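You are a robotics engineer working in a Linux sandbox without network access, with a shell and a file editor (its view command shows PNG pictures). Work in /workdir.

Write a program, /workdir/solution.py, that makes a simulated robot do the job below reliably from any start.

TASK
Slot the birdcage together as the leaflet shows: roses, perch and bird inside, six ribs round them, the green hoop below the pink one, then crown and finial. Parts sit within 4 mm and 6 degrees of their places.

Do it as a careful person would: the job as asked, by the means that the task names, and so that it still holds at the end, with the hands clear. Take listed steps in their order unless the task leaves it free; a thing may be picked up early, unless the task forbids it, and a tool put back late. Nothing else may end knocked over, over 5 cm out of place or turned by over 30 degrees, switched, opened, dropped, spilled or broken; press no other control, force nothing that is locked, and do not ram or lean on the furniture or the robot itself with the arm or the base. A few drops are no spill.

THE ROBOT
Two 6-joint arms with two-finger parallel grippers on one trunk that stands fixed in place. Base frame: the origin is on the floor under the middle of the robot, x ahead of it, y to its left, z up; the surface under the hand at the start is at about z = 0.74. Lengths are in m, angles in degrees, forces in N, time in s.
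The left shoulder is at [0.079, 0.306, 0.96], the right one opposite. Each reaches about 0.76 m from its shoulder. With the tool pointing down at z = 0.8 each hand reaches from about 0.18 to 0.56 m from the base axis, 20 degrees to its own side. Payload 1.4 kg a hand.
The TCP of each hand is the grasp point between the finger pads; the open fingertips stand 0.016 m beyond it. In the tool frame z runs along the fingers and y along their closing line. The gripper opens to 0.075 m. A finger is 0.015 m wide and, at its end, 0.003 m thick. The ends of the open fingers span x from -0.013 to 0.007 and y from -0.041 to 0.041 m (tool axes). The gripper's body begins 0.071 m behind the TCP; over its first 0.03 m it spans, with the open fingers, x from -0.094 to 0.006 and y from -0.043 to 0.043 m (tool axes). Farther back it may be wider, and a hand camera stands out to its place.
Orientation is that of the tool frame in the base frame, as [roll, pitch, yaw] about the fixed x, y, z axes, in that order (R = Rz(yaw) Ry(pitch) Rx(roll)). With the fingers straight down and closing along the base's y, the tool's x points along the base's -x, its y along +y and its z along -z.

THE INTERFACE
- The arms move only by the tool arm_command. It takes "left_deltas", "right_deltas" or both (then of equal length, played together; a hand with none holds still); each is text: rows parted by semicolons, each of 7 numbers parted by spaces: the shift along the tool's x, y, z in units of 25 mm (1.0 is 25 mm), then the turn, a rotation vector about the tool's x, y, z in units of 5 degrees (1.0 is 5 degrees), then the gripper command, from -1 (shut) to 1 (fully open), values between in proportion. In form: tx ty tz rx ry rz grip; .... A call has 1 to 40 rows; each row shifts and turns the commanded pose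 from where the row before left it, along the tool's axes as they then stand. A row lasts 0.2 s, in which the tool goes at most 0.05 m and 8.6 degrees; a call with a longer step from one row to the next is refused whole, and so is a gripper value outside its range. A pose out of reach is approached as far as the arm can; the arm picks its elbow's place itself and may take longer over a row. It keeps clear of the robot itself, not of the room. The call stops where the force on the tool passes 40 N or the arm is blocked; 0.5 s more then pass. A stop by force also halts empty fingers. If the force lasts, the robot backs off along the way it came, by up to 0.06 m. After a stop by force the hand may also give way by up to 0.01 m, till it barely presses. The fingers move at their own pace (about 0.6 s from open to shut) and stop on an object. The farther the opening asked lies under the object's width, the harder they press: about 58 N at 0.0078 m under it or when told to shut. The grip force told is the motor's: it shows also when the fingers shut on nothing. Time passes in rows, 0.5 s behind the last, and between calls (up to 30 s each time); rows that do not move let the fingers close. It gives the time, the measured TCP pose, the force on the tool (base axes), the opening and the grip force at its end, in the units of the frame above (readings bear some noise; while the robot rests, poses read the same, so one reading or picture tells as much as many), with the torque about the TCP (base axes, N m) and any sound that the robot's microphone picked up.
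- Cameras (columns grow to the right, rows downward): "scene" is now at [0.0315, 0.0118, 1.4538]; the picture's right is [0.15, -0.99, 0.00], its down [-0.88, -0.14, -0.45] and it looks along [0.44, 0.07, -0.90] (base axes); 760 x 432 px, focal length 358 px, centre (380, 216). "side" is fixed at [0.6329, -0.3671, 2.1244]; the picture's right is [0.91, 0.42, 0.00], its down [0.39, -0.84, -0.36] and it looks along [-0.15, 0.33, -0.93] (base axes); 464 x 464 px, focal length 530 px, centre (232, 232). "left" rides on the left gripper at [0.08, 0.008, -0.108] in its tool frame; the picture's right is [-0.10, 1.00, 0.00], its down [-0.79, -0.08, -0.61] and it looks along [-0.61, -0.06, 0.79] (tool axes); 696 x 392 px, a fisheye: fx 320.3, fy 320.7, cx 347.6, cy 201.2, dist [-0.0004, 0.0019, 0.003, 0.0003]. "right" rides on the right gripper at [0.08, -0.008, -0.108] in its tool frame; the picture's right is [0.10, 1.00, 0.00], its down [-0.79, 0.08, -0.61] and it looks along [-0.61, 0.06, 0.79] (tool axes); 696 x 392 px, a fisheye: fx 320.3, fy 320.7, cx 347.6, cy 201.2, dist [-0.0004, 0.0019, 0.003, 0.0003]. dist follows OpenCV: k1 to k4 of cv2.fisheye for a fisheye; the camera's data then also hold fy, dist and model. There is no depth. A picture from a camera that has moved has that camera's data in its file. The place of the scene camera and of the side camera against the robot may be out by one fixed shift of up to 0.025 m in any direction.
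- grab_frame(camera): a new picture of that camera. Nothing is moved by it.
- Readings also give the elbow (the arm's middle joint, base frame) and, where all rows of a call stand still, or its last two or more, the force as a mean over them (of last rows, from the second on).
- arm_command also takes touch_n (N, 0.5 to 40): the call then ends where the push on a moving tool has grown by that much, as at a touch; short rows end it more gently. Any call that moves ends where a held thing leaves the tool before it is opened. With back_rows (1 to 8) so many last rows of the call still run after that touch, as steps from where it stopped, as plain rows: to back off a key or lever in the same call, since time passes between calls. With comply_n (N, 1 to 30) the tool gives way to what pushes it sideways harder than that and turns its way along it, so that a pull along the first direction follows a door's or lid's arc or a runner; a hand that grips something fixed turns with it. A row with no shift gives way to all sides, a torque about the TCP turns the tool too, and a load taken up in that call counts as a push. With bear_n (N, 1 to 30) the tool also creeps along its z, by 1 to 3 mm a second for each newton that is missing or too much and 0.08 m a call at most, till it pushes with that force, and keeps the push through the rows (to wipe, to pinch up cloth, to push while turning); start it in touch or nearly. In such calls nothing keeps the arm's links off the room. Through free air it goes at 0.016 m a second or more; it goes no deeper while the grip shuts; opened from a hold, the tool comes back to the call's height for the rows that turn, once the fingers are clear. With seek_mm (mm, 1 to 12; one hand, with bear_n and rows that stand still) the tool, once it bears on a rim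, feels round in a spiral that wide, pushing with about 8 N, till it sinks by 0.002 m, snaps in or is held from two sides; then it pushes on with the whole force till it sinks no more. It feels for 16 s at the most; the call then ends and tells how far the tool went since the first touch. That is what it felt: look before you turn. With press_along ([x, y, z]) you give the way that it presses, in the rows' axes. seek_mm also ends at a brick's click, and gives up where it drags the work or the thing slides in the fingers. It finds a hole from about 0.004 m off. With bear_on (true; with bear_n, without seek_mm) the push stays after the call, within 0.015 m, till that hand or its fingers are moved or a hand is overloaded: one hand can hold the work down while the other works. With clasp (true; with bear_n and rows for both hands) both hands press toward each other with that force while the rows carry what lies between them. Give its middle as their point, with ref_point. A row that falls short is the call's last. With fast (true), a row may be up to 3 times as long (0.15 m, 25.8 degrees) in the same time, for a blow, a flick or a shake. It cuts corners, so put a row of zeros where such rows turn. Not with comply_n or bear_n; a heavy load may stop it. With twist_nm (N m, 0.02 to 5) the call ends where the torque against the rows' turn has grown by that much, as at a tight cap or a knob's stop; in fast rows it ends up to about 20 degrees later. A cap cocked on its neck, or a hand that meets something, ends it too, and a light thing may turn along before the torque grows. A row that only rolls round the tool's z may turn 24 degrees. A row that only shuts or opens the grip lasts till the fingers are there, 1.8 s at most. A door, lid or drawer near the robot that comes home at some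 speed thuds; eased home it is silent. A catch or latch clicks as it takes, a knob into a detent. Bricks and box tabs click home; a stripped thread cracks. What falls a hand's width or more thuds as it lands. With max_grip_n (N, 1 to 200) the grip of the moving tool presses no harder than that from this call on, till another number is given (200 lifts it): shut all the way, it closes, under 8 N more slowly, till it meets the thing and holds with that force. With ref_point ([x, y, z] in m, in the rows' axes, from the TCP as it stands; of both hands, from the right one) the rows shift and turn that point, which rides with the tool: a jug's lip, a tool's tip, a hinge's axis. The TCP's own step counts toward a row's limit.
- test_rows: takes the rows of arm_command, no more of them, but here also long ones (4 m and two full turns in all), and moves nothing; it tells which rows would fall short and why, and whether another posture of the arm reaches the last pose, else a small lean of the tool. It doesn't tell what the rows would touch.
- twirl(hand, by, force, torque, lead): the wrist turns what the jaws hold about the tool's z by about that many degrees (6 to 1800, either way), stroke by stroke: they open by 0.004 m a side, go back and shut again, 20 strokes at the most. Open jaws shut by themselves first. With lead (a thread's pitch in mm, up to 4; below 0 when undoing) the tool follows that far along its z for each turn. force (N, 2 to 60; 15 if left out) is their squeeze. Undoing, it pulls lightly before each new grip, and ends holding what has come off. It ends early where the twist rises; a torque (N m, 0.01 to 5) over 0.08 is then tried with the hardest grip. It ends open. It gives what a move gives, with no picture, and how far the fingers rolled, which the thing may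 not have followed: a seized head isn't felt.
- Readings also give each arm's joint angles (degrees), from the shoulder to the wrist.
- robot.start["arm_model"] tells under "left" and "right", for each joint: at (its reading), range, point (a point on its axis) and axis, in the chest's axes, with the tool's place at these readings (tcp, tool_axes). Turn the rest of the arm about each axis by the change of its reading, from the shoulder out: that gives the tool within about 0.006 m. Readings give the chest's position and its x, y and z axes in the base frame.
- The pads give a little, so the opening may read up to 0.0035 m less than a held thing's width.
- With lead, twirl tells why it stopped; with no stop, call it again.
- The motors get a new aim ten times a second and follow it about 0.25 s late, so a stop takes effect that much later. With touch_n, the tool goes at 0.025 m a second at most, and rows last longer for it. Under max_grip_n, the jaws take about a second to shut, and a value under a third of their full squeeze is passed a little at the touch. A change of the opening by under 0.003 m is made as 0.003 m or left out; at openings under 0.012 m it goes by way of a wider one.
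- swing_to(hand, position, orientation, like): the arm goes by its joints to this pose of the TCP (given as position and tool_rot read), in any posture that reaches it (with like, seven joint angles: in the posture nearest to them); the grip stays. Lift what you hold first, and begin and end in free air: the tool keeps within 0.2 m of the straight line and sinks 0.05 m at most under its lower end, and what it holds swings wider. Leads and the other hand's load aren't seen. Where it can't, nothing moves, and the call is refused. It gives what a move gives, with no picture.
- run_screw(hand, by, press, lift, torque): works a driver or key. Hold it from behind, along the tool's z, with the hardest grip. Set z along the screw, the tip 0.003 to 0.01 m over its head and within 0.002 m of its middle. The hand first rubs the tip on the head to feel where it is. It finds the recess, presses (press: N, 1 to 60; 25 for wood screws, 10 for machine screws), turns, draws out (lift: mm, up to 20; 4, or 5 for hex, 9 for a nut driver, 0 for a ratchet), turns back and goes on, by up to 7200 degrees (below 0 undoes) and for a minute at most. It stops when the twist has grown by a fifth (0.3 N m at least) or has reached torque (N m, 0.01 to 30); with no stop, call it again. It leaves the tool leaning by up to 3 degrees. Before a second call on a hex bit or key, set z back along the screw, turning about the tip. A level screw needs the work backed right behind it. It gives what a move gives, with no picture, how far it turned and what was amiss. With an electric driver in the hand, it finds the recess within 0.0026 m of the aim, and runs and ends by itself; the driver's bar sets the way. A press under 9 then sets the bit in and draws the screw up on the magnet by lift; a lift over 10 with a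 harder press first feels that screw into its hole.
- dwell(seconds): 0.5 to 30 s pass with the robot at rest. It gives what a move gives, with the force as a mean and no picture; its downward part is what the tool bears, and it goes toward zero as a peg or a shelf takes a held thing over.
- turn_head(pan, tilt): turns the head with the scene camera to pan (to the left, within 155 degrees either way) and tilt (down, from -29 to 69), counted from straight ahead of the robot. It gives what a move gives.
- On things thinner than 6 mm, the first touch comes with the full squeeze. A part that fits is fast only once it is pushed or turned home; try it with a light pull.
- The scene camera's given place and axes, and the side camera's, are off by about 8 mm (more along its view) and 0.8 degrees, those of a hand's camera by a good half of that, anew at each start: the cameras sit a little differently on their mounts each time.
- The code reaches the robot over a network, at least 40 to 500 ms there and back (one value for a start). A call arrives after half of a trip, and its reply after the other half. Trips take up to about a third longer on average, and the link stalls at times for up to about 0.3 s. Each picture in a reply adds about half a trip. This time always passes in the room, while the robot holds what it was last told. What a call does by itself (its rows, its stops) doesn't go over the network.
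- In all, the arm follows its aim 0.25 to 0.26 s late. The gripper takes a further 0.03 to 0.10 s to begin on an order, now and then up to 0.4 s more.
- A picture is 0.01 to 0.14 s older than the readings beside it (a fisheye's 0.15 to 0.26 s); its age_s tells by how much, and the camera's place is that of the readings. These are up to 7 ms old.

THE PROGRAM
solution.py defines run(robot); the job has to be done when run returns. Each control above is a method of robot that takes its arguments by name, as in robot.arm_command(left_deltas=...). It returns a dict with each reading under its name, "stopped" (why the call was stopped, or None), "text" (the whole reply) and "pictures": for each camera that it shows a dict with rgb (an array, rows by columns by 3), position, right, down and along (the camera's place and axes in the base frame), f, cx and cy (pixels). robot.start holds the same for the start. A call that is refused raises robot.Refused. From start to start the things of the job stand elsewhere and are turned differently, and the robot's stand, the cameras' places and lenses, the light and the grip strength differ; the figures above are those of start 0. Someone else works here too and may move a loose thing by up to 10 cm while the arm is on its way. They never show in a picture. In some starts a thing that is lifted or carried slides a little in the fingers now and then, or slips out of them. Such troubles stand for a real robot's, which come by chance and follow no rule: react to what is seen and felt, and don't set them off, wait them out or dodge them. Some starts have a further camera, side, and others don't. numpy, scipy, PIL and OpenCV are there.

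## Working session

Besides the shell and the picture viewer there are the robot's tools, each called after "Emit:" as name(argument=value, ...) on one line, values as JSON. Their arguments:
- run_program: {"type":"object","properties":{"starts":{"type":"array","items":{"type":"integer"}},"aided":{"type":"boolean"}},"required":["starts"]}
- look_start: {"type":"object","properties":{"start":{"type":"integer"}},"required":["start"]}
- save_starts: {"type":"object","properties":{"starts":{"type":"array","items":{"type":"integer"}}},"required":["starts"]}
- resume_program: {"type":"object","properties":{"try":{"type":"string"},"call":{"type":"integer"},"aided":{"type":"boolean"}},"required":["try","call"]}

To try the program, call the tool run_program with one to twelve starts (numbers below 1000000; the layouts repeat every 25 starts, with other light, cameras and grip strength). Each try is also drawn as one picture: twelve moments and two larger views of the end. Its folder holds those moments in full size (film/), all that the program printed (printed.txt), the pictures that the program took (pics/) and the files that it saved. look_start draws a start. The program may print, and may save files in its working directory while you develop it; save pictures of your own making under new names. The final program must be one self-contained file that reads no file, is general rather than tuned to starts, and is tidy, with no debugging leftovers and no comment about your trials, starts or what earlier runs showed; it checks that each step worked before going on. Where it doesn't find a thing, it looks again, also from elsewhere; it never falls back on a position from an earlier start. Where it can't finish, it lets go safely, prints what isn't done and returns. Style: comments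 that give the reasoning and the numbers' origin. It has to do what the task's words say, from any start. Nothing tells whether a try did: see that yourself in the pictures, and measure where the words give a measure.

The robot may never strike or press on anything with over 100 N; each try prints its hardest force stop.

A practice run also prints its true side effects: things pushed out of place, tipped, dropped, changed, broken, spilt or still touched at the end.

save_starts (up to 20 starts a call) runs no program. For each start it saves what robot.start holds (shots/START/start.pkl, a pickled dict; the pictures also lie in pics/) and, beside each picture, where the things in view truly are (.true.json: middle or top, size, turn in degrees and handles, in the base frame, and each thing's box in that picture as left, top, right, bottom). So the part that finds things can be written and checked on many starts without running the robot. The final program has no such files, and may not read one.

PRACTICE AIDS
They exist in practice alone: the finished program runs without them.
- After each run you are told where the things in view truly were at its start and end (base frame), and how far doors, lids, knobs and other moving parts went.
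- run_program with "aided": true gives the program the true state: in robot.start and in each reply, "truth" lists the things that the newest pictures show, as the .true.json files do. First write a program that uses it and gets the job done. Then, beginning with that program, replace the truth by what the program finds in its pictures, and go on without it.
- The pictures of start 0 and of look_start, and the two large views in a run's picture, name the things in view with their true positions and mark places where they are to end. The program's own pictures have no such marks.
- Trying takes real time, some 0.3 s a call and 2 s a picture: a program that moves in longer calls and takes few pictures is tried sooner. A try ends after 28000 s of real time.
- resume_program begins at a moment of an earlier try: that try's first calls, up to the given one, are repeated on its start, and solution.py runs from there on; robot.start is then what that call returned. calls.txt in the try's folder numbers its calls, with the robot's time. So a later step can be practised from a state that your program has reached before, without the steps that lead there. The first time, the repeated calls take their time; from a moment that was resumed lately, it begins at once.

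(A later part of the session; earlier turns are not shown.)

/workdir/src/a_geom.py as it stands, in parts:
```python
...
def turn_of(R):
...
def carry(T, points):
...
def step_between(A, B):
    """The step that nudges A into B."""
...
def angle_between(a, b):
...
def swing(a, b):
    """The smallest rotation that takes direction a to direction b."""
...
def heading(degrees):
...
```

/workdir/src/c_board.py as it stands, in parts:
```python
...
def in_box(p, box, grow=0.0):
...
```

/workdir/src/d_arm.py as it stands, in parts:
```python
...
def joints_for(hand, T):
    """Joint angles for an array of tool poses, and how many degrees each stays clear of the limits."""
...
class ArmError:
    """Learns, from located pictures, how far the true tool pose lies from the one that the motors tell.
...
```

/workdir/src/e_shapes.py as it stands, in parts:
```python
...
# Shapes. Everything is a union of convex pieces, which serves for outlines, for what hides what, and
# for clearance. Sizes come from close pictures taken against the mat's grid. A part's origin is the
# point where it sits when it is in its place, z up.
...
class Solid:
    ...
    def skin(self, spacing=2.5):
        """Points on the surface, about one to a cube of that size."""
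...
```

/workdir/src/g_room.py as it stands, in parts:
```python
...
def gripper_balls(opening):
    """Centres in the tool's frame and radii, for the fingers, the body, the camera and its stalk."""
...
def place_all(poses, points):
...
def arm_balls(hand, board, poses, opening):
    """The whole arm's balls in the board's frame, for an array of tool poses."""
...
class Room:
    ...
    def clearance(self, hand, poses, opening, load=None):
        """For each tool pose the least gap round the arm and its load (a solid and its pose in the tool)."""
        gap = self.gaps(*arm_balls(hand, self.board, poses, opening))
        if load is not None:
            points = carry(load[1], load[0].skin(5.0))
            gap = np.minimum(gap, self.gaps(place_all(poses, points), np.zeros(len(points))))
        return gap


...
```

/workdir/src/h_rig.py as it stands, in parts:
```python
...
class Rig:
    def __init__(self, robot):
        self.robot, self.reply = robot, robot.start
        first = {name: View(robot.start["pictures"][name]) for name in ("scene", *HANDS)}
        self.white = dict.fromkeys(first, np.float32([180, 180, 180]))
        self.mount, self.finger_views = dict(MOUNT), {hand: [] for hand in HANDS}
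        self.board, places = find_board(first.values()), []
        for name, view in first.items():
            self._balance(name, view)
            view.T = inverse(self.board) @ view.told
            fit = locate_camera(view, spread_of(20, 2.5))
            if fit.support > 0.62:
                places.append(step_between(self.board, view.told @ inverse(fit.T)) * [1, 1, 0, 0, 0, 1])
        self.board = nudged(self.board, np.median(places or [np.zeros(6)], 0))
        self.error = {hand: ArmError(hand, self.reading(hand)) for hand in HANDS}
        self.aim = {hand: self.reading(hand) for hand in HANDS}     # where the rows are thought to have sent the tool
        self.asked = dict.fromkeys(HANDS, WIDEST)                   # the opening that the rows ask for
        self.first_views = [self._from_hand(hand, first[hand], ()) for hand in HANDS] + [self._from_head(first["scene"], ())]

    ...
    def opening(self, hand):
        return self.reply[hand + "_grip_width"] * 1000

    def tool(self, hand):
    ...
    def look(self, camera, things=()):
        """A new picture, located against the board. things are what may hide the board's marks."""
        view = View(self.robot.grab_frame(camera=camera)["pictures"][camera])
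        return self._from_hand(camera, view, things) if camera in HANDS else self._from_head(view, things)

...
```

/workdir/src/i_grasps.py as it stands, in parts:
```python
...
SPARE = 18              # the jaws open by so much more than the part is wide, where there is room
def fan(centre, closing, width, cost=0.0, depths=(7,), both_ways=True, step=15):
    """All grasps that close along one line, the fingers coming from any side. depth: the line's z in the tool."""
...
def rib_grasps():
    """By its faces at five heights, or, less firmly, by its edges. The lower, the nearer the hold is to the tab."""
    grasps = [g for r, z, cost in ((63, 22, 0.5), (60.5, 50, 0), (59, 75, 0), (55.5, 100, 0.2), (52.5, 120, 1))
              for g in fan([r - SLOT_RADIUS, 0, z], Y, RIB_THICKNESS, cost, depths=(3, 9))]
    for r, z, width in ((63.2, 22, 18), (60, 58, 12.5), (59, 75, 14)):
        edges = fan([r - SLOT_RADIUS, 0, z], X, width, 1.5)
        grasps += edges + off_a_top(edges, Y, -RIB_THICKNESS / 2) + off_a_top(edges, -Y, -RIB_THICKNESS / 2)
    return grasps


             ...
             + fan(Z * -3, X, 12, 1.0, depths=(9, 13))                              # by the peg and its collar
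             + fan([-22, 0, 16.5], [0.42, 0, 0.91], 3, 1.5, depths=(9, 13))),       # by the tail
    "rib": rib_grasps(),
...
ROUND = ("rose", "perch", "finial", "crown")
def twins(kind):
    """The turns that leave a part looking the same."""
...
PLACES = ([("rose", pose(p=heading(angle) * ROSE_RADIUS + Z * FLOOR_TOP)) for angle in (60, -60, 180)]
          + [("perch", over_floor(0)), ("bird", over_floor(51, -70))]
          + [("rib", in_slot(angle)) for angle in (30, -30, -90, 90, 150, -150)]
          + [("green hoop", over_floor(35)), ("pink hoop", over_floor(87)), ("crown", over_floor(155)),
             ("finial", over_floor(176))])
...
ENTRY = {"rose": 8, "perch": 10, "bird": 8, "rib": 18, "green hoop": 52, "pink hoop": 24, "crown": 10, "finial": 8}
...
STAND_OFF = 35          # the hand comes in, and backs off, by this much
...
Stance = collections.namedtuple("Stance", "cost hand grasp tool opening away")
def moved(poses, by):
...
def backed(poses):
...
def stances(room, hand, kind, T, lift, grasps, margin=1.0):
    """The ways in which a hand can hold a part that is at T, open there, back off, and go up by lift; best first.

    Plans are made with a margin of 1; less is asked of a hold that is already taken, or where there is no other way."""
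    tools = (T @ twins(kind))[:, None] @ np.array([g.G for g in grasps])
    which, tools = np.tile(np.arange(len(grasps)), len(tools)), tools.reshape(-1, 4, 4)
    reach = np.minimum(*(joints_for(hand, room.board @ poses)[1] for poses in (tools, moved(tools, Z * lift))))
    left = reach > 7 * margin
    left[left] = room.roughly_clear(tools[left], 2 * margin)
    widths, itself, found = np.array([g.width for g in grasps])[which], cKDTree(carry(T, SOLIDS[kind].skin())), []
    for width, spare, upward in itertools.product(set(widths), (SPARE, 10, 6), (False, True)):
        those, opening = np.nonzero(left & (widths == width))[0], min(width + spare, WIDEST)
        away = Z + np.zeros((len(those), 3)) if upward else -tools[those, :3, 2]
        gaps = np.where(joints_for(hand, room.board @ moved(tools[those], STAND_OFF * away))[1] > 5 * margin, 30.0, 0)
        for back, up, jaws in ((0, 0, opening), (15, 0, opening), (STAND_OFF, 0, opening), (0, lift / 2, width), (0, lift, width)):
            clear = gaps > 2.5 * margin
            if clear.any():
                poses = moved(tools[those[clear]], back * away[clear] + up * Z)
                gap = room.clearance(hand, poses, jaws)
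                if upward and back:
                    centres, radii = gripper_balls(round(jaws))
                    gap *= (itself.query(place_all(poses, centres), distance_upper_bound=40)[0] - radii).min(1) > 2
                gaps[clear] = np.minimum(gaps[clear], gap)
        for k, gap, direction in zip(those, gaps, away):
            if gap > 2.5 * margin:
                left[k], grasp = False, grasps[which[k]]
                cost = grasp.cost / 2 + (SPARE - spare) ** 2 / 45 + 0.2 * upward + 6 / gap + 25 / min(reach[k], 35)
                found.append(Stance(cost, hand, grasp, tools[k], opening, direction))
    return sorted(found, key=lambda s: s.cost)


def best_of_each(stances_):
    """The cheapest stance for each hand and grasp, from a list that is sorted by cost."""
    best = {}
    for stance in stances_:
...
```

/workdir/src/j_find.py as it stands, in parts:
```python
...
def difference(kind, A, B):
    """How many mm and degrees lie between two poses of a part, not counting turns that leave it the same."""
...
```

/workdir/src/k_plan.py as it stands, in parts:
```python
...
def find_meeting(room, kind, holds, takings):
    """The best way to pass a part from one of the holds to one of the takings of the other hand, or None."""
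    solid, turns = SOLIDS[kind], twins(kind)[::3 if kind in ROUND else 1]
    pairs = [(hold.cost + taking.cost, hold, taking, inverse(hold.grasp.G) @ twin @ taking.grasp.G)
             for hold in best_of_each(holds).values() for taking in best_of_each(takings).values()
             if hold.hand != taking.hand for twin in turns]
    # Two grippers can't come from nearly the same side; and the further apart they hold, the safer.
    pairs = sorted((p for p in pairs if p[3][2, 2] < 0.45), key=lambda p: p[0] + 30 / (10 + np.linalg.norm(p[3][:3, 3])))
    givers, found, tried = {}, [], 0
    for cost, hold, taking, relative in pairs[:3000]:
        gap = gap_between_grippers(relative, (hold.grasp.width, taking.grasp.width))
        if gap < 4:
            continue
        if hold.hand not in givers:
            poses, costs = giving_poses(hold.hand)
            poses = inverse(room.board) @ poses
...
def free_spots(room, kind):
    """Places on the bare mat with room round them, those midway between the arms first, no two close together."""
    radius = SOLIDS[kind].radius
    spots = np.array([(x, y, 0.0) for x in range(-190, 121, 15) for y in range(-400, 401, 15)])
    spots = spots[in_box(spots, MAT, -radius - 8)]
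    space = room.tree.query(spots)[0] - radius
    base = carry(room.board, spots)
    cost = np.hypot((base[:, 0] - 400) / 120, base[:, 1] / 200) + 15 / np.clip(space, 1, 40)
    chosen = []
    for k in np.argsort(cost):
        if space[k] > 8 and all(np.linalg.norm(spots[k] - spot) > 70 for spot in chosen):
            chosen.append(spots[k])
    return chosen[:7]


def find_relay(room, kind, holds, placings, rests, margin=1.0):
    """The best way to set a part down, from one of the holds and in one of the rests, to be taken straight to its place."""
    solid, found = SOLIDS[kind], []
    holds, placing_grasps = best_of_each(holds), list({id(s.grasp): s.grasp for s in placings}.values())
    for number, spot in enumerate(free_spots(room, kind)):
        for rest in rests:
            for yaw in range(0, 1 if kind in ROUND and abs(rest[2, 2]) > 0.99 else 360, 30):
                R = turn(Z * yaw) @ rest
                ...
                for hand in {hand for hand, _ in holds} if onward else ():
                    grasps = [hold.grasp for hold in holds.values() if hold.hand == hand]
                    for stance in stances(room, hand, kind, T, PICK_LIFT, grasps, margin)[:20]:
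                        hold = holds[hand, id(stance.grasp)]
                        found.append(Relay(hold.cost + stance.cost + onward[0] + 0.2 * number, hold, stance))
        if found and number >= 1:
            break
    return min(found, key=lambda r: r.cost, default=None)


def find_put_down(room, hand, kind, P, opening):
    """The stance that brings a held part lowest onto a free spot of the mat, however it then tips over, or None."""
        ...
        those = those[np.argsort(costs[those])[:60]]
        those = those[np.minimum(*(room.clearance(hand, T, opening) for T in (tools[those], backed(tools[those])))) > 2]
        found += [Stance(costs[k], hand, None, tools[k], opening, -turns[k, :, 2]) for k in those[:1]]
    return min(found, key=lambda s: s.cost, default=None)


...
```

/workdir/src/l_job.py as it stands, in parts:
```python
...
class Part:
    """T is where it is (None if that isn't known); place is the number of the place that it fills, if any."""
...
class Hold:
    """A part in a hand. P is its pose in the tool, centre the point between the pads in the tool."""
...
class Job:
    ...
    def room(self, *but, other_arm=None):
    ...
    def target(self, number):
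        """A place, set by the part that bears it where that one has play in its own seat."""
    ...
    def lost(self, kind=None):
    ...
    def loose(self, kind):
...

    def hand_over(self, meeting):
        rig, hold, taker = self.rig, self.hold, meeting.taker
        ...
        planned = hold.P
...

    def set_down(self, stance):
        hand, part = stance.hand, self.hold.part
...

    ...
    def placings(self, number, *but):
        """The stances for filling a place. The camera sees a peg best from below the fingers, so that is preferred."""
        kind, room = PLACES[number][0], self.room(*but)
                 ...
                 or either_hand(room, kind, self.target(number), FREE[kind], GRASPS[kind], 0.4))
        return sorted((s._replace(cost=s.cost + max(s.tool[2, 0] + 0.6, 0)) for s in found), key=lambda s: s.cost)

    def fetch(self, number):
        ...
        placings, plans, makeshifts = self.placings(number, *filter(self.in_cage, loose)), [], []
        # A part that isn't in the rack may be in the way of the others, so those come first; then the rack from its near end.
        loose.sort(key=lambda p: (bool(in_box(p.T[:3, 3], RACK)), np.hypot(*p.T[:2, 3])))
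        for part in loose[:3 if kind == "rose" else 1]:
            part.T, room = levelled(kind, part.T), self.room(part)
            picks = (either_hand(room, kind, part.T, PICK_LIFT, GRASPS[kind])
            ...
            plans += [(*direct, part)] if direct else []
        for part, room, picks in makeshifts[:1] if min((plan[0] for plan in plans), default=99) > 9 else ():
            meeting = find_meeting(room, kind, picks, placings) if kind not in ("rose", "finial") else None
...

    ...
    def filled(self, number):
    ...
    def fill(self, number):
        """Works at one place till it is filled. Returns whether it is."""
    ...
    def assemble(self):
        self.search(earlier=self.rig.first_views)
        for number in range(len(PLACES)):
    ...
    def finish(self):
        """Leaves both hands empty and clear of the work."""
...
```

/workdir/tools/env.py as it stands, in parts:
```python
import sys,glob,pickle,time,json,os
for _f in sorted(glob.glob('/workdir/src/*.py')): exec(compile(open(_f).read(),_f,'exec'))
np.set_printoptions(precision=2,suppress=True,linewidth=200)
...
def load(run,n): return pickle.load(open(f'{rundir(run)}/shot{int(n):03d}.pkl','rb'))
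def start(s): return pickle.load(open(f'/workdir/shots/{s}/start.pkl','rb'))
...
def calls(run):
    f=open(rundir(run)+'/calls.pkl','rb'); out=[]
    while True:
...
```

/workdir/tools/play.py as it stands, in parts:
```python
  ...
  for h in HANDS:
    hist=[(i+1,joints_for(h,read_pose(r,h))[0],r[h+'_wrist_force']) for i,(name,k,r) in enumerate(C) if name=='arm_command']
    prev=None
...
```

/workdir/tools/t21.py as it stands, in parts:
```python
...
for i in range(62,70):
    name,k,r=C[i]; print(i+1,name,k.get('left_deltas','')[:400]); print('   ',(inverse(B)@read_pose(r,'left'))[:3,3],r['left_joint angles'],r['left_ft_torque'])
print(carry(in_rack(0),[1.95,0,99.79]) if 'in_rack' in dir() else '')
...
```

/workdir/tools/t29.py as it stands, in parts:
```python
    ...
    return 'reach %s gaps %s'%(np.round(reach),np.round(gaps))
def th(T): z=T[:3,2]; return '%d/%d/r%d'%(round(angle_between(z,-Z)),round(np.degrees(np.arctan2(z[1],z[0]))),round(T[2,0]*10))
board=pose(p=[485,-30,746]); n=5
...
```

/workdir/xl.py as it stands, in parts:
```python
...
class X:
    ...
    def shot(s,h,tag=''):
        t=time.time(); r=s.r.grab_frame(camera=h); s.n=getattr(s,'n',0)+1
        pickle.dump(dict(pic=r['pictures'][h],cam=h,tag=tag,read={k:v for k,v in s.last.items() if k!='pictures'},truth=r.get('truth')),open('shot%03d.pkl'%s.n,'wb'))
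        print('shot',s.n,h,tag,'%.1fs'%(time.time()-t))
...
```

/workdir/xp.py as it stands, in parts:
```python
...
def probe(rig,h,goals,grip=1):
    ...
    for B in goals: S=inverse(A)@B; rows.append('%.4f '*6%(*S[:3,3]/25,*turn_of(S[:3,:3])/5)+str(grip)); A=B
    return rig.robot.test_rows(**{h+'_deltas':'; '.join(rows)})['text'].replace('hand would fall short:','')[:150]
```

```bash
cd /workdir && python - <<'EOF'
p='src/i_grasps.py'; s=open(p).read()
s=s.replace('''    """By its faces at five heights, or,''','''    """By its faces at various heights, or,''')
s=s.replace('''((63, 22, 0.5), (60.5, 50, 0), (59, 75, 0), (55.5, 100, 0.2), (52.5, 120, 1))
''','''((63, 22, 0.5), (60.5, 50, 0), (59, 75, 0), (55.5, 100, 0.2), (52.5, 120, 1), (24, 149, 2.5))
''')
s=s.replace('''             + fan([-22, 0, 16.5], [0.42, 0, 0.91], 3, 1.5, depths=(9, 13))),       # by the tail''','''             + fan([-22, 0, 16.5], [0.42, 0, 0.91], 3, 2.5, depths=(9, 13))         # by the tail
             + [g for yaw in (50, 70, 110, 130) for g in fan([13.5, 0, 27], heading(yaw), 14, 1.5, depths=(11,))]),''')
old=s[s.index("    widths, itself, found ="):s.index("    return sorted(found, key=lambda s: s.cost)")]
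new='''    widths, itself, found = np.array([g.width for g in grasps])[which], cKDTree(carry(T, SOLIDS[kind].skin())), []

    def sieve(those, gaps, by, jaws):
        gaps = np.minimum(gaps, room.clearance(hand, moved(tools[those], by), jaws))
        return those[gaps > 2.5 * margin], gaps[gaps > 2.5 * margin]

    for width in set(widths):
        rest, least = np.nonzero(left & (widths == width))[0], 30.0
        for up, jaws in ((0, width + 6), (lift / 2, width), (lift, width)):
            rest, least = sieve(rest, least, up * Z, jaws)
        for spare, upward in itertools.product((SPARE, 10, 6), (False, True)):
            away, opening = np.where(upward, Z, -tools[:, :3, 2]), min(width + spare, WIDEST)
            use = left[rest] & (joints_for(hand, room.board @ moved(tools[rest], STAND_OFF * away[rest]))[1] > 5 * margin)
            those, gaps = rest[use], least[use]
            for back in (0, 15, STAND_OFF):
                those, gaps = sieve(those, gaps, back * away[those], opening)
                if upward and back:
                    centres, radii = gripper_balls(round(opening))
                    apart = itself.query(place_all(moved(tools[those], back * Z), centres), distance_upper_bound=40)[0] - radii
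                    those, gaps = those[apart.min(1) > 1.5], gaps[apart.min(1) > 1.5]
            for k, gap in zip(those, gaps):
                left[k], grasp = False, grasps[which[k]]
                cost = grasp.cost / 2 + (SPARE - spare) ** 2 / 45 + 0.2 * upward + 6 / gap + 25 / min(reach[k], 35)
                found.append(Stance(cost, hand, grasp, tools[k], opening, away[k]))
'''
s=s.replace(old,new); open(p,'w').write(s)

p='src/g_room.py'; s=open(p).read()
s=s.replace('''        gap = self.gaps(*arm_balls(hand, self.board, poses, opening))
''','''        if not len(poses):
            return np.zeros(0)
        gap = self.gaps(*arm_balls(hand, self.board, poses, opening))
''')
open(p,'w').write(s)

p='src/k_plan.py'; s=open(p).read()
s=s.replace('''    radius = SOLIDS[kind].radius
    spots''','''    radius = min(SOLIDS[kind].radius, 35)
    spots''')
s=s.replace('''        those = those[np.minimum(*(room.clearance(hand, T, opening) for T in (tools[those], backed(tools[those])))) > 2]
''','''        those = those[np.minimum(room.clearance(hand, tools[those], opening, (solid, P)),
                                 room.clearance(hand, backed(tools[those]), opening)) > 2]
''')
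s=s.replace("list({id(s.grasp): s.grasp for s in placings}.values())","list({id(s.grasp): s.grasp for s in placings}.values())[:16]")
s=s.replace('''                    grasps = [hold.grasp for hold in holds.values() if hold.hand == hand]
''','''                    grasps = [hold.grasp for hold in holds.values() if hold.hand == hand][:8]
''')
s=s.replace("        if found and number >= 1:\n","        if found:\n")
open(p,'w').write(s)
EOF
export OMP_NUM_THREADS=1 OPENBLAS_NUM_THREADS=1; (timeout 500 python tools/t27.py 1 3 5 > /tmp/a1.txt 2>&1 &) ; timeout 500 python tools/t27.py 7 2 4 > /tmp/a2.txt 2>&1; sleep 20; cat /tmp/a1.txt /tmp/a2.txt | grep -v -E "^(rose|rib|green|pink h|crown|finial) +pick [^>]*-> in[^>]*$" | cut -c1-230
```

```text
load 5.445956468582153 {'rose': 72, 'perch': 144, 'finial': 72, 'crown': 72, 'bird': 179, 'rib': 528, 'green hoop': 194, 'pink hoop': 190}
START 1 [480. -79. 746.] []
rose     pick r w27 @[1, 0, 18] 9/179 c1.8 -> down [-88. 116.   5.] 9/-61    pick l w27 @[-2, 0, 15] 1/119 c1.8 -> in l w27 @[-2, 0, 15] 60/-60 c1.7 22s
perch    pick r w14 @[4, 0, 24] 6/-89 c7.4 -> down [-67. 100.  11.] 16/84    pick r w16 @[-4, 0, 47] 24/-29 c2.6 -> in r w16 @[-4, 0, 47] 70/45 c1.3 51s
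bird     pick r w12 @[0, 5, -6] 17/-46 c2.6 -> meet 7.2 55/60 [-133.  240.  124.] l w14 @[10, -1, 29] 77/-90 c2.1 -> in l w14 @[10, -1, 29] 45/-50 c1.0 4s
rib      pick l w4 @[1, 0, 45] 60/0 c1.1 -> meet 5.3 75/-80 [-80.  -0. 124.] r w4 @[-35, 0, 144] 33/34 c2.3 -> in r w4 @[-35, 0, 144] 30/30 c0.9 5s
rib      pick l w4 @[-32, 0, 150] 30/0 c2.3 -> meet 7.5 75/-80 [-135.    0.  124.] r w14 @[1, -9, 73] 8/24 c2.3 -> in r w14 @[1, -9, 73] 75/60 c1.1 3s
rib      pick l w4 @[-2, 0, 116] 0/12 c2.9 -> meet 7.9 55/-60 [-78. 240. 124.] r w4 @[3, 0, 74] 81/17 c2.7 -> in r w4 @[3, 0, 74] 75/30 c2.5 4s
START 3 [538. -73. 746.] []
perch    pick r w14 @[4, 0, 24] 9/-61 c2.9 -> down [-150.  272.    9.] 17/60    pick l w16 @[-4, 0, 48] 31/-61 c5.3 -> in l w16 @[-4, 0, 48] 60/-60 c1.0 26s
bird     pick l w3 @[-20, 6, 16] 19/-31 c4.4 -> meet 7.3 75/-81 [-139.  -86.   84.] r w14 @[10, -1, 29] 43/92 c3.3 -> in r w14 @[10, -1, 29] 45/-50 c2.2 3s
rib      pick l w4 @[3, 0, 74] 75/0 c1.5 -> meet 5.3 75/-81 [-138.   74.  124.] r w4 @[-8, 0, 120] 45/99 c1.6 -> in r w4 @[-8, 0, 120] 45/30 c0.9 4s
rib      pick l w4 @[-32, 0, 150] 30/0 c2.5 -> meet 7.5 75/-81 [-193.   -6.  124.] r w14 @[1, -9, 73] 8/24 c2.3 -> in r w14 @[1, -9, 73] 75/60 c1.1 3s
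rib      pick l w4 @[1, 0, 45] 60/0 c0.9 -> down [-106.  169.   10.] 60/20    pick r w4 @[-4, 0, 95] 60/20 c2.0 -> in r w4 @[-4, 0, 95] 60/30 c0.9 8s
START 5 [440. -25. 746.] []
load 5.4806294441223145 {'rose': 72, 'perch': 144, 'finial': 72, 'crown': 72, 'bird': 179, 'rib': 528, 'green hoop': 194, 'pink hoop': 190}
START 7 [ 438. -131.  746.] []
rose     pick r w27 @[1, 0, 18] 9/-177 c1.6 -> down [-89. 116.   5.] 9/-57    pick r w27 @[-2, 0, 16] 11/123 c1.8 -> in r w27 @[-2, 0, 16] 50/60 c1.7 26s
perch    pick l w16 @[2, 0, 50] 41/-92 c3.8 -> in l w16 @[2, 0, 50] 50/15 c2.4 18s
bird     pick r w12 @[0, 5, -6] 23/71 c2.3 -> meet 6.8 55/60 [-94. 291. 124.] l w14 @[10, -1, 29] 77/-90 c2.1 -> in l w14 @[10, -1, 29] 45/-50 c1.0 5s
rib      pick l w4 @[3, 0, 74] 75/0 c1.4 -> meet 5.9 75/-80 [-94. 131. 124.] r w4 @[-8, 0, 120] 45/100 c1.6 -> in r w4 @[-8, 0, 120] 45/30 c0.9 5s
rib      pick l w4 @[-32, 0, 151] 15/-1 c3.2 -> meet 6.8 75/-80 [-93. -29.  84.] r w14 @[1, -9, 73] 4/17 c2.4 -> in r w14 @[1, -9, 73] 75/60 c1.1 4s
rib      pick l w12 @[2, -10, 60] 60/-90 c2.6 -> meet 7.4 15/100 [-39. 291.  84.] r w4 @[-3, 0, 120] 73/26 c1.6 -> in r w4 @[-3, 0, 120] 45/30 c0.9 4s
START 2 [432. -81. 746.] []
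perch    pick l w16 @[-4, 0, 47] 21/101 c2.8 -> in l w16 @[-4, 0, 47] 70/-60 c1.2 21s
bird     pick r w3 @[-24, 5, 18] 31/138 c3.6 -> meet 6.0 55/122 [-92. 158. 124.] l w14 @[10, -1, 29] 29/-10 c2.1 -> in l w14 @[10, -1, 29] 45/-50 c1.0 5s
rib      pick l w4 @[1, 0, 45] 60/0 c1.1 -> meet 5.5 55/-98 [-92. 158.  84.] r w4 @[-35, 0, 144] 35/82 c2.3 -> in r w4 @[-35, 0, 144] 30/30 c0.9 5s
rib      pick l w4 @[-32, 0, 151] 15/1 c2.8 -> meet 6.9 75/-78 [-85. -82. 124.] r w14 @[1, -9, 73] 4/19 c2.3 -> in r w14 @[1, -9, 73] 75/60 c1.1 4s
START 4 [540. -35. 746.] []
perch    pick l w16 @[-4, 0, 48] 31/57 c3.9 -> in l w16 @[-4, 0, 48] 60/-60 c1.0 12s
bird     pick l w14 @[10, -1, 29] 44/-50 c2.1 -> in l w14 @[10, -1, 29] 45/-50 c1.0 2s
rib      pick l w4 @[3, 0, 74] 75/0 c1.5 -> meet 5.3 75/-80 [-140.   35.  124.] r w4 @[-8, 0, 120] 45/100 c1.6 -> in r w4 @[-8, 0, 120] 45/30 c0.9 5s
rib      pick l w4 @[-32, 0, 150] 30/0 c2.3 -> meet 7.5 75/-80 [-195.  -45.  124.] r w14 @[1, -9, 73] 8/24 c2.3 -> in r w14 @[1, -9, 73] 75/60 c1.1 4s
```

```bash
cd /workdir && python - <<'EOF'
p='src/i_grasps.py'; s=open(p).read()
s=s.replace("for angle in (30, -30, -90, 90, 150, -150)]","for angle in (30, -30, -90, -150, 150, 90)]")
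open(p,'w').write(s)
p='src/k_plan.py'; s=open(p).read()
s=s.replace("p[3][2, 2] < 0.45","p[3][2, 2] < 0.6")
open(p,'w').write(s)
p='src/l_job.py'; s=open(p).read()
s=s.replace("s.cost + max(s.tool[2, 0] + 0.6, 0))","s.cost + s.grasp.cost / 2 + max(s.tool[2, 0] + 0.6, 0))")
s=s.replace('''        """The stances for filling a place. The camera sees a peg best from below the fingers, so that is preferred."""''','''        """The stances for filling a place. A firm hold counts double here, and a camera below the fingers sees a peg best."""''')
old=s[s.index("        # A part that isn't in the rack may"):s.index("            part.T, room = levelled")]
new='''        # A rib that isn't in the rack may be in the way, so it comes first. The rack's near end is kept for the ribs
        # that the right hand can take straight to their slots; those that change hands come from its far end.
        loose.sort(key=lambda p: np.hypot(*p.T[:2, 3]))
        for part in [p for p in loose if not in_box(p.T[:3, 3], RACK)] or loose[::max(len(loose) - 1, 1)]:
'''
s=s.replace(old,new).replace("in makeshifts[:1] if","in makeshifts[-1:] if")
open(p,'w').write(s)
EOF
cat > dev.py <<'EOF'
"""Development harness: loads src, records every call."""
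import glob,pickle,time,sys,os,traceback
os.environ['OMP_NUM_THREADS']='1'; os.environ['OPENBLAS_NUM_THREADS']='1'
for _f in sorted(glob.glob('/workdir/src/*.py')): exec(compile(open(_f).read(),_f,'exec'))
cv2.setNumThreads(1)
np.set_printoptions(precision=1,suppress=True,linewidth=200)
_log=open('log.txt','a'); _t0=time.time()
def log(*a):
    print('%5.0f'%(time.time()-_t0),*[('%.2f'%x if isinstance(x,(float,np.floating)) else x) for x in a],file=_log,flush=True)
_print=print
def print(*a,**k):
    _print(*a,**k)
    if 'file' not in k: log('PRINT',*a)
class Recorder:
    def __init__(s,robot): s._r=robot; s.start=robot.start; s.Refused=robot.Refused; s.calls=0; s.shots=0; s.last=robot.start; s.truth=robot.start.get('truth'); s.f=open('calls.pkl','ab')
    def __getattr__(s,name):
        def call(**k):
            r=getattr(s._r,name)(**k); s.calls+=1
            if r.get('truth'): s.truth=r['truth']
            pickle.dump((name,k,{a:b for a,b in r.items() if a not in('pictures','text')}),s.f); s.f.flush()
            if name=='grab_frame':
                s.shots+=1; s.pic=r['pictures'][k['camera']]
            elif name!='test_rows':
                s.last=r; h='left' if 'left_deltas' in k else 'right'
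                o={a:b for a,b in k.items() if not a.endswith('deltas')}
                snd=[l for l in r['text'].split('\n') if 'sound' in l.lower() or 'heard' in l.lower()]
                log('     #%d'%s.calls,name[:3],h[0],k.get(h+'_deltas','').count(';')+1,o or '','F',np.array(r[h+'_wrist_force']).round(0),'w %.1f/%.0fN'%(r[h+'_grip_width']*1000,r[h+'_grip_force']),r['stopped'] or '',*snd)
            return r
        return call
JOB=None
def th(T): z=T[:3,2]; return '%d/%d/r%d'%(round(angle_between(z,-Z)),round(np.degrees(np.arctan2(z[1],z[0]))),round(T[2,0]*10))
def gs(s): return '%s w%s @%s %s open %s c%.1f'%(s.hand[0],s.grasp and s.grasp.width,s.grasp and carry(s.grasp.G,Z*7).round().astype(int).tolist(),th(s.tool) if s.tool is not None else '',s.opening,s.cost)
def ps(T): return 'None' if T is None else '%s tilt %.1f yaw %.1f'%(T[:3,3],angle_between(T[:3,2],Z),np.degrees(np.arctan2(T[1,0],T[0,0])))
_look=Rig.look
def look(self,cam,things=()):
    before=self.tool(cam) if cam in HANDS else None; b0=self.board; v=_look(self,cam,things); r=self.robot; v.n=r.shots
    pic=dict(r.pic); pic['rgb']=np.asarray(pic['rgb'],np.uint8)
    pickle.dump(dict(pic=pic,cam=cam,read={k:x for k,x in r.last.items() if k not in('pictures','text')},T=v.T,tool=getattr(v,'tool',None),located=v.located,white=self.white[cam],opening=getattr(v,'opening',0),board=self.board,truth=r.truth,call=r.calls,
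        screens=[(round(self.opening(h)),self.tool(h)) for h in HANDS],arms=v.arms,parts=[(p.kind,p.T,p.place) for p in JOB.parts],hold=JOB.hold and (JOB.hold.hand,JOB.parts.index(JOB.hold.part),JOB.hold.P)),open('shot%03d.pkl'%r.shots,'wb'))
    log('     #%d'%r.calls,'shot',r.shots,cam[0],'NOT LOCATED' if not v.located else '' if before is None else step_between(before,v.tool),'' if b0 is self.board else 'BOARD MOVED %s'%step_between(b0,self.board)); return v
Rig.look=look
def wrap(name,before=None,after=None):
    f=getattr(Job,name)
    def g(self,*a,**k):
        if before: log(name.upper() if name in('fill',) else '  '+name,before(self,*a,**k))
        r=f(self,*a,**k)
        if after: log('   ='+name,after(self,r,*a,**k))
        return r
    setattr(Job,name,g)
def save(J,tag):
    g=J.rig; h=J.hold
    d=dict(calls=g.robot.calls,shots=g.robot.shots,rig={k:v for k,v in vars(g).items() if k not in('robot','first_views','finger_views','error','reply')},reply={k:v for k,v in g.reply.items() if k!='pictures'},
      error={k:vars(e) for k,e in g.error.items()},parts=[{k:v for k,v in vars(p).items() if k not in('solid','views')} for p in J.parts],hold=h and dict(vars(h),part=J.parts.index(h.part)),
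      job={k:v for k,v in vars(J).items() if k not in('rig','hold','parts')})
    pickle.dump(d,open('state%04d.pkl'%g.robot.calls,'wb')); return '%s [state %d] t=%.0f'%(tag,g.robot.calls,g.reply['clock'])
def restore(path,robot):
    global JOB
    d=pickle.load(open(path,'rb')); J=JOB=Job.__new__(Job); g=J.rig=Rig.__new__(Rig); vars(g).update(d['rig']); g.robot=robot; g.reply=robot.last=d['reply']; g.first_views=[]; g.finger_views={h:[None]*4 for h in HANDS}
    robot.calls,robot.shots=d['calls'],d['shots']; g.error={}; vars(J).update(d['job'])
    for k,e in d['error'].items(): g.error[k]=ArmError.__new__(ArmError); vars(g.error[k]).update(e)
    J.parts=[Part(p['kind']) for p in d['parts']]
    for p,q in zip(J.parts,d['parts']): vars(p).update(q)
    J.hold=None
    if d['hold']: J.hold=Hold.__new__(Hold); vars(J.hold).update(d['hold']); J.hold.part=J.parts[d['hold']['part']]
    return J
_init=Job.__init__
def init(self,robot):
    global JOB
    JOB=self; _init(self,robot); log('board',ps(self.rig.board))
Job.__init__=init
wrap('fill',lambda J,n:save(J,'%d %s'%(n,PLACES[n][0])))
wrap('pass_on',lambda J,n:save(J,''))
wrap('pick',lambda J,p,s:'%s at %s: %s'%(p.kind,ps(p.T),gs(s)))
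wrap('sight',None,lambda J,r,p,v:'%s %s'%(r,ps(p.T)))
wrap('hand_over',lambda J,m:'giver %s %s taker %s c%.1f'%(th(m.giver_tool),m.giver_tool[:3,3].round(),gs(m.taker),m.cost))
wrap('set_down',lambda J,s:gs(s)); wrap('put_down',lambda J:'')
wrap('insert',lambda J,n,s:gs(s))
wrap('search',lambda J,kind=None,earlier=():kind,lambda J,r,*a,**k:'lost %s'%[p.kind for p in J.lost()])
wrap('watch',None,lambda J,r,h,*a:'%s %s %s'%(r,th(J.rig.tool(h)),J.rig.tool(h)[:3,3].round()))
_measure=Job.measure
def measure(J,*w):
    P=J.hold.P; r=_measure(J,*w); h=J.hold; kind=h.part.kind; T=h.part.T
    n=next((k for k in range(len(PLACES)) if not J.filled(k)),0); tip=carry(T,-Z*ENTRY[kind]*(kind in PEG_DEPTH or kind=='rib'))-J.target(n)[:3,3]
    log('   =measure sup %.2f dP %s'%(h.support,step_between(P,h.P)),'tip %s h %.1f lean %s'%(tip[:2],T[2,3]-J.target(n)[2,3],(turn_of(swing(Z,T[:3,2]))[:2] if kind in ROUND else min((step_between(J.target(n)@t,T)[3:] for t in twins(kind)),key=np.linalg.norm))) if np.hypot(*tip[:2])<25 else ps(T))
    return r
Job.measure=measure
wrap('verify',None,lambda J,r,p,n,v:'%s off %s'%(p.kind,np.round(difference(p.kind,J.target(n),p.T),1)))
EOF
cat > exp.py <<'EOF'
_run=run
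def run(robot):
    if robot.start['clock']>0:
        J=restore(open('/workdir/resume.txt').read().strip(),robot)
        for n in range(len(PLACES)):
            if not J.filled(n) and (n>STOP or not J.fill(n)): break
        J.finish()
    else: _run(robot)
STOP=99
EOF
export OMP_NUM_THREADS=1 OPENBLAS_NUM_THREADS=1; (timeout 550 python tools/t27.py 1 3 5 > /tmp/a1.txt 2>&1 &) ; timeout 550 python tools/t27.py 7 6 8 > /tmp/a2.txt 2>&1; sleep 30; cat /tmp/a1.txt /tmp/a2.txt | grep -v -E "^(rose|rib|green|pink h|crown|finial) +pick [^>]*-> in[^>]*$" | cut -c1-230; df -h /workdir | tail -1
```

```text
load 12.481483459472656 {'rose': 72, 'perch': 144, 'finial': 72, 'crown': 72, 'bird': 179, 'rib': 528, 'green hoop': 194, 'pink hoop': 190}
START 1 [480. -79. 746.] []
rose     pick r w27 @[1, 0, 18] 9/179 c1.8 -> down [-88. 116.   5.] 9/-61    pick l w27 @[-2, 0, 15] 1/119 c1.8 -> in l w27 @[-2, 0, 15] 60/-60 c1.7 38s
perch    pick r w14 @[4, 0, 24] 6/-89 c7.4 -> down [-67. 100.  11.] 16/84    pick r w16 @[-4, 0, 47] 24/-29 c2.6 -> in r w16 @[-4, 0, 47] 70/45 c1.3 75s
bird     pick r w12 @[0, 5, -6] 17/-46 c2.6 -> meet 8.2 55/60 [-133.  240.  124.] l w14 @[10, -1, 29] 77/-90 c3.1 -> in l w14 @[10, -1, 29] 45/-50 c1.0 7s
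rib      pick l w4 @[-3, 0, 95] 45/0 c1.1 -> meet 7.9 75/-100 [-81. -80. 124.] r w4 @[-36, 0, 148] 45/80 c3.7 -> in r w4 @[-36, 0, 148] 75/30 c0.9 6s
rib      pick l w4 @[-32, 0, 151] 15/0 c2.7 -> meet 8.0 75/-80 [-81. -80. 124.] r w14 @[1, -9, 73] 4/17 c3.6 -> in r w14 @[1, -9, 73] 75/60 c1.1 5s
START 3 [538. -73. 746.] []
perch    pick r w14 @[4, 0, 24] 9/-61 c2.9 -> down [-150.  272.    9.] 17/60    pick l w16 @[-4, 0, 48] 31/-61 c5.3 -> in l w16 @[-4, 0, 48] 60/-60 c1.0 34s
bird     pick l w3 @[-20, 6, 16] 19/-31 c4.4 -> meet 8.4 75/-81 [-139.  -86.   84.] r w14 @[10, -1, 29] 43/92 c4.3 -> in r w14 @[10, -1, 29] 45/-50 c2.2 4s
rib      pick l w4 @[3, 0, 74] 75/0 c1.9 -> meet 6.0 75/-81 [-138.   74.  124.] r w4 @[-8, 0, 120] 45/99 c2.2 -> in r w4 @[-8, 0, 120] 45/30 c0.9 5s
rib      pick l w4 @[-32, 0, 150] 30/0 c2.3 -> meet 8.7 75/-81 [-193.   -6.  124.] r w14 @[1, -9, 73] 8/24 c3.6 -> in r w14 @[1, -9, 73] 75/60 c1.1 4s
START 5 [440. -25. 746.] []
perch    pick l w16 @[-4, 0, 46] 2/-148 c2.2 -> down [-75. 128.  10.] 2/62    pick l w16 @[-4, 0, 47] 22/62 c2.5 -> in l w16 @[-4, 0, 47] 70/-60 c1.3 79s
bird     pick l w12 @[0, 3, -8] 35/-22 c2.9 -> meet 6.7 75/-64 [ -49. -133.  124.] r w22 @[3, 0, 16] 44/95 c2.5 -> in r w22 @[3, 0, 16] 60/110 c1.9 6s
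rib      pick l w4 @[0, 0, 100] 45/0 c1.3 -> meet 7.8 75/-104 [-104. -129.  124.] r w4 @[-36, 0, 148] 45/76 c3.7 -> in r w4 @[-36, 0, 148] 75/30 c0.9 6s
rib      pick l w4 @[-32, 0, 151] 15/-1 c2.5 -> meet 8.1 75/-84 [-99. -49. 124.] r w14 @[1, -9, 73] 4/13 c3.6 -> in r w14 @[1, -9, 73] 75/60 c1.1 5s
 45/0 c1.2 -> in l w4 @[-3, 0, 95] 45/-90 c1.0 4s
load 11.55394697189331 {'rose': 72, 'perch': 144, 'finial': 72, 'crown': 72, 'bird': 179, 'rib': 528, 'green hoop': 194, 'pink hoop': 190}
START 7 [ 438. -131.  746.] []
rose     pick r w27 @[1, 0, 18] 9/-177 c1.6 -> down [-89. 116.   5.] 9/-57    pick r w27 @[-2, 0, 16] 11/123 c1.8 -> in r w27 @[-2, 0, 16] 50/60 c1.7 37s
perch    pick l w16 @[2, 0, 50] 41/-92 c3.8 -> in l w16 @[2, 0, 50] 50/15 c2.4 26s
bird     pick r w12 @[0, 5, -6] 23/71 c2.3 -> meet 7.6 75/40 [-94. 291. 124.] l w22 @[-4, 0, 18] 68/-86 c2.4 -> in l w22 @[-4, 0, 18] 30/-70 c1.7 8s
rib      pick l w12 @[2, 1, 60] 60/-90 c2.0 -> meet 5.1 55/-100 [-149.  131.   84.] r w4 @[1, 0, 96] 30/54 c1.5 -> in r w4 @[1, 0, 96] 75/30 c1.3 8s
rib      pick l w14 @[1, -9, 77] 75/-90 c3.5 -> meet 7.0 35/-100 [-94. 131. 174.] r w4 @[-8, 0, 121] 62/9 c3.0 -> in r w4 @[-8, 0, 121] 30/-30 c1.6 7s
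START 6 [435. -25. 746.] []
perch    pick r w16 @[-4, 0, 47] 21/-169 c2.4 -> in r w16 @[-4, 0, 47] 70/45 c1.5 31s
bird     pick l w3 @[-23, 6, 17] 29/-134 c3.7 -> meet 7.1 55/-58 [-33. -56.  84.] r w22 @[-3, 0, 16] 34/105 c2.8 -> in r w22 @[-3, 0, 16] 15/110 c2.0 9s
rib      pick l w4 @[0, 0, 100] 45/0 c1.2 -> meet 7.9 75/-78 [-88. -58. 124.] r w4 @[-36, 0, 148] 45/102 c3.7 -> in r w4 @[-36, 0, 148] 75/30 c0.9 7s
rib      pick l w4 @[-32, 0, 151] 15/1 c2.5 -> meet 8.2 75/-78 [-88. -58. 124.] r w14 @[1, -9, 73] 4/19 c3.7 -> in r w14 @[1, -9, 73] 75/60 c1.2 6s
START 8 [485. -79. 746.] []
perch    pick r w14 @[4, 0, 25] 15/15 c2.5 -> down [-75. 128.  11.] 15/-15    pick l w16 @[-4, 0, 47] 24/62 c2.9 -> in l w16 @[-4, 0, 47] 70/-45 c1.2 54s
bird     pick l w12 @[0, 5, -6] 14/-70 c2.0 -> meet 6.6 75/-40 [-85. -82.  84.] r w22 @[2, 0, 17] 54/91 c2.8 -> in r w22 @[2, 0, 17] 45/110 c2.2 6s
rib      pick l w4 @[-1, 0, 70] 60/0 c1.2 -> meet 6.7 75/-80 [-85. -82. 124.] r w4 @[-34, 0, 144] 42/54 c3.4 -> in r w4 @[-34, 0, 144] 45/30 c0.9 6s
rib      pick l w4 @[-32, 0, 151] 15/0 c2.8 -> meet 8.0 75/-80 [-140.  -82.   84.] r w14 @[1, -9, 73] 4/18 c3.6 -> in r w14 @[1, -9, 73] 75/60 c1.1 5s
/dev/vda        252G  1.9G   80G   3% /
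```

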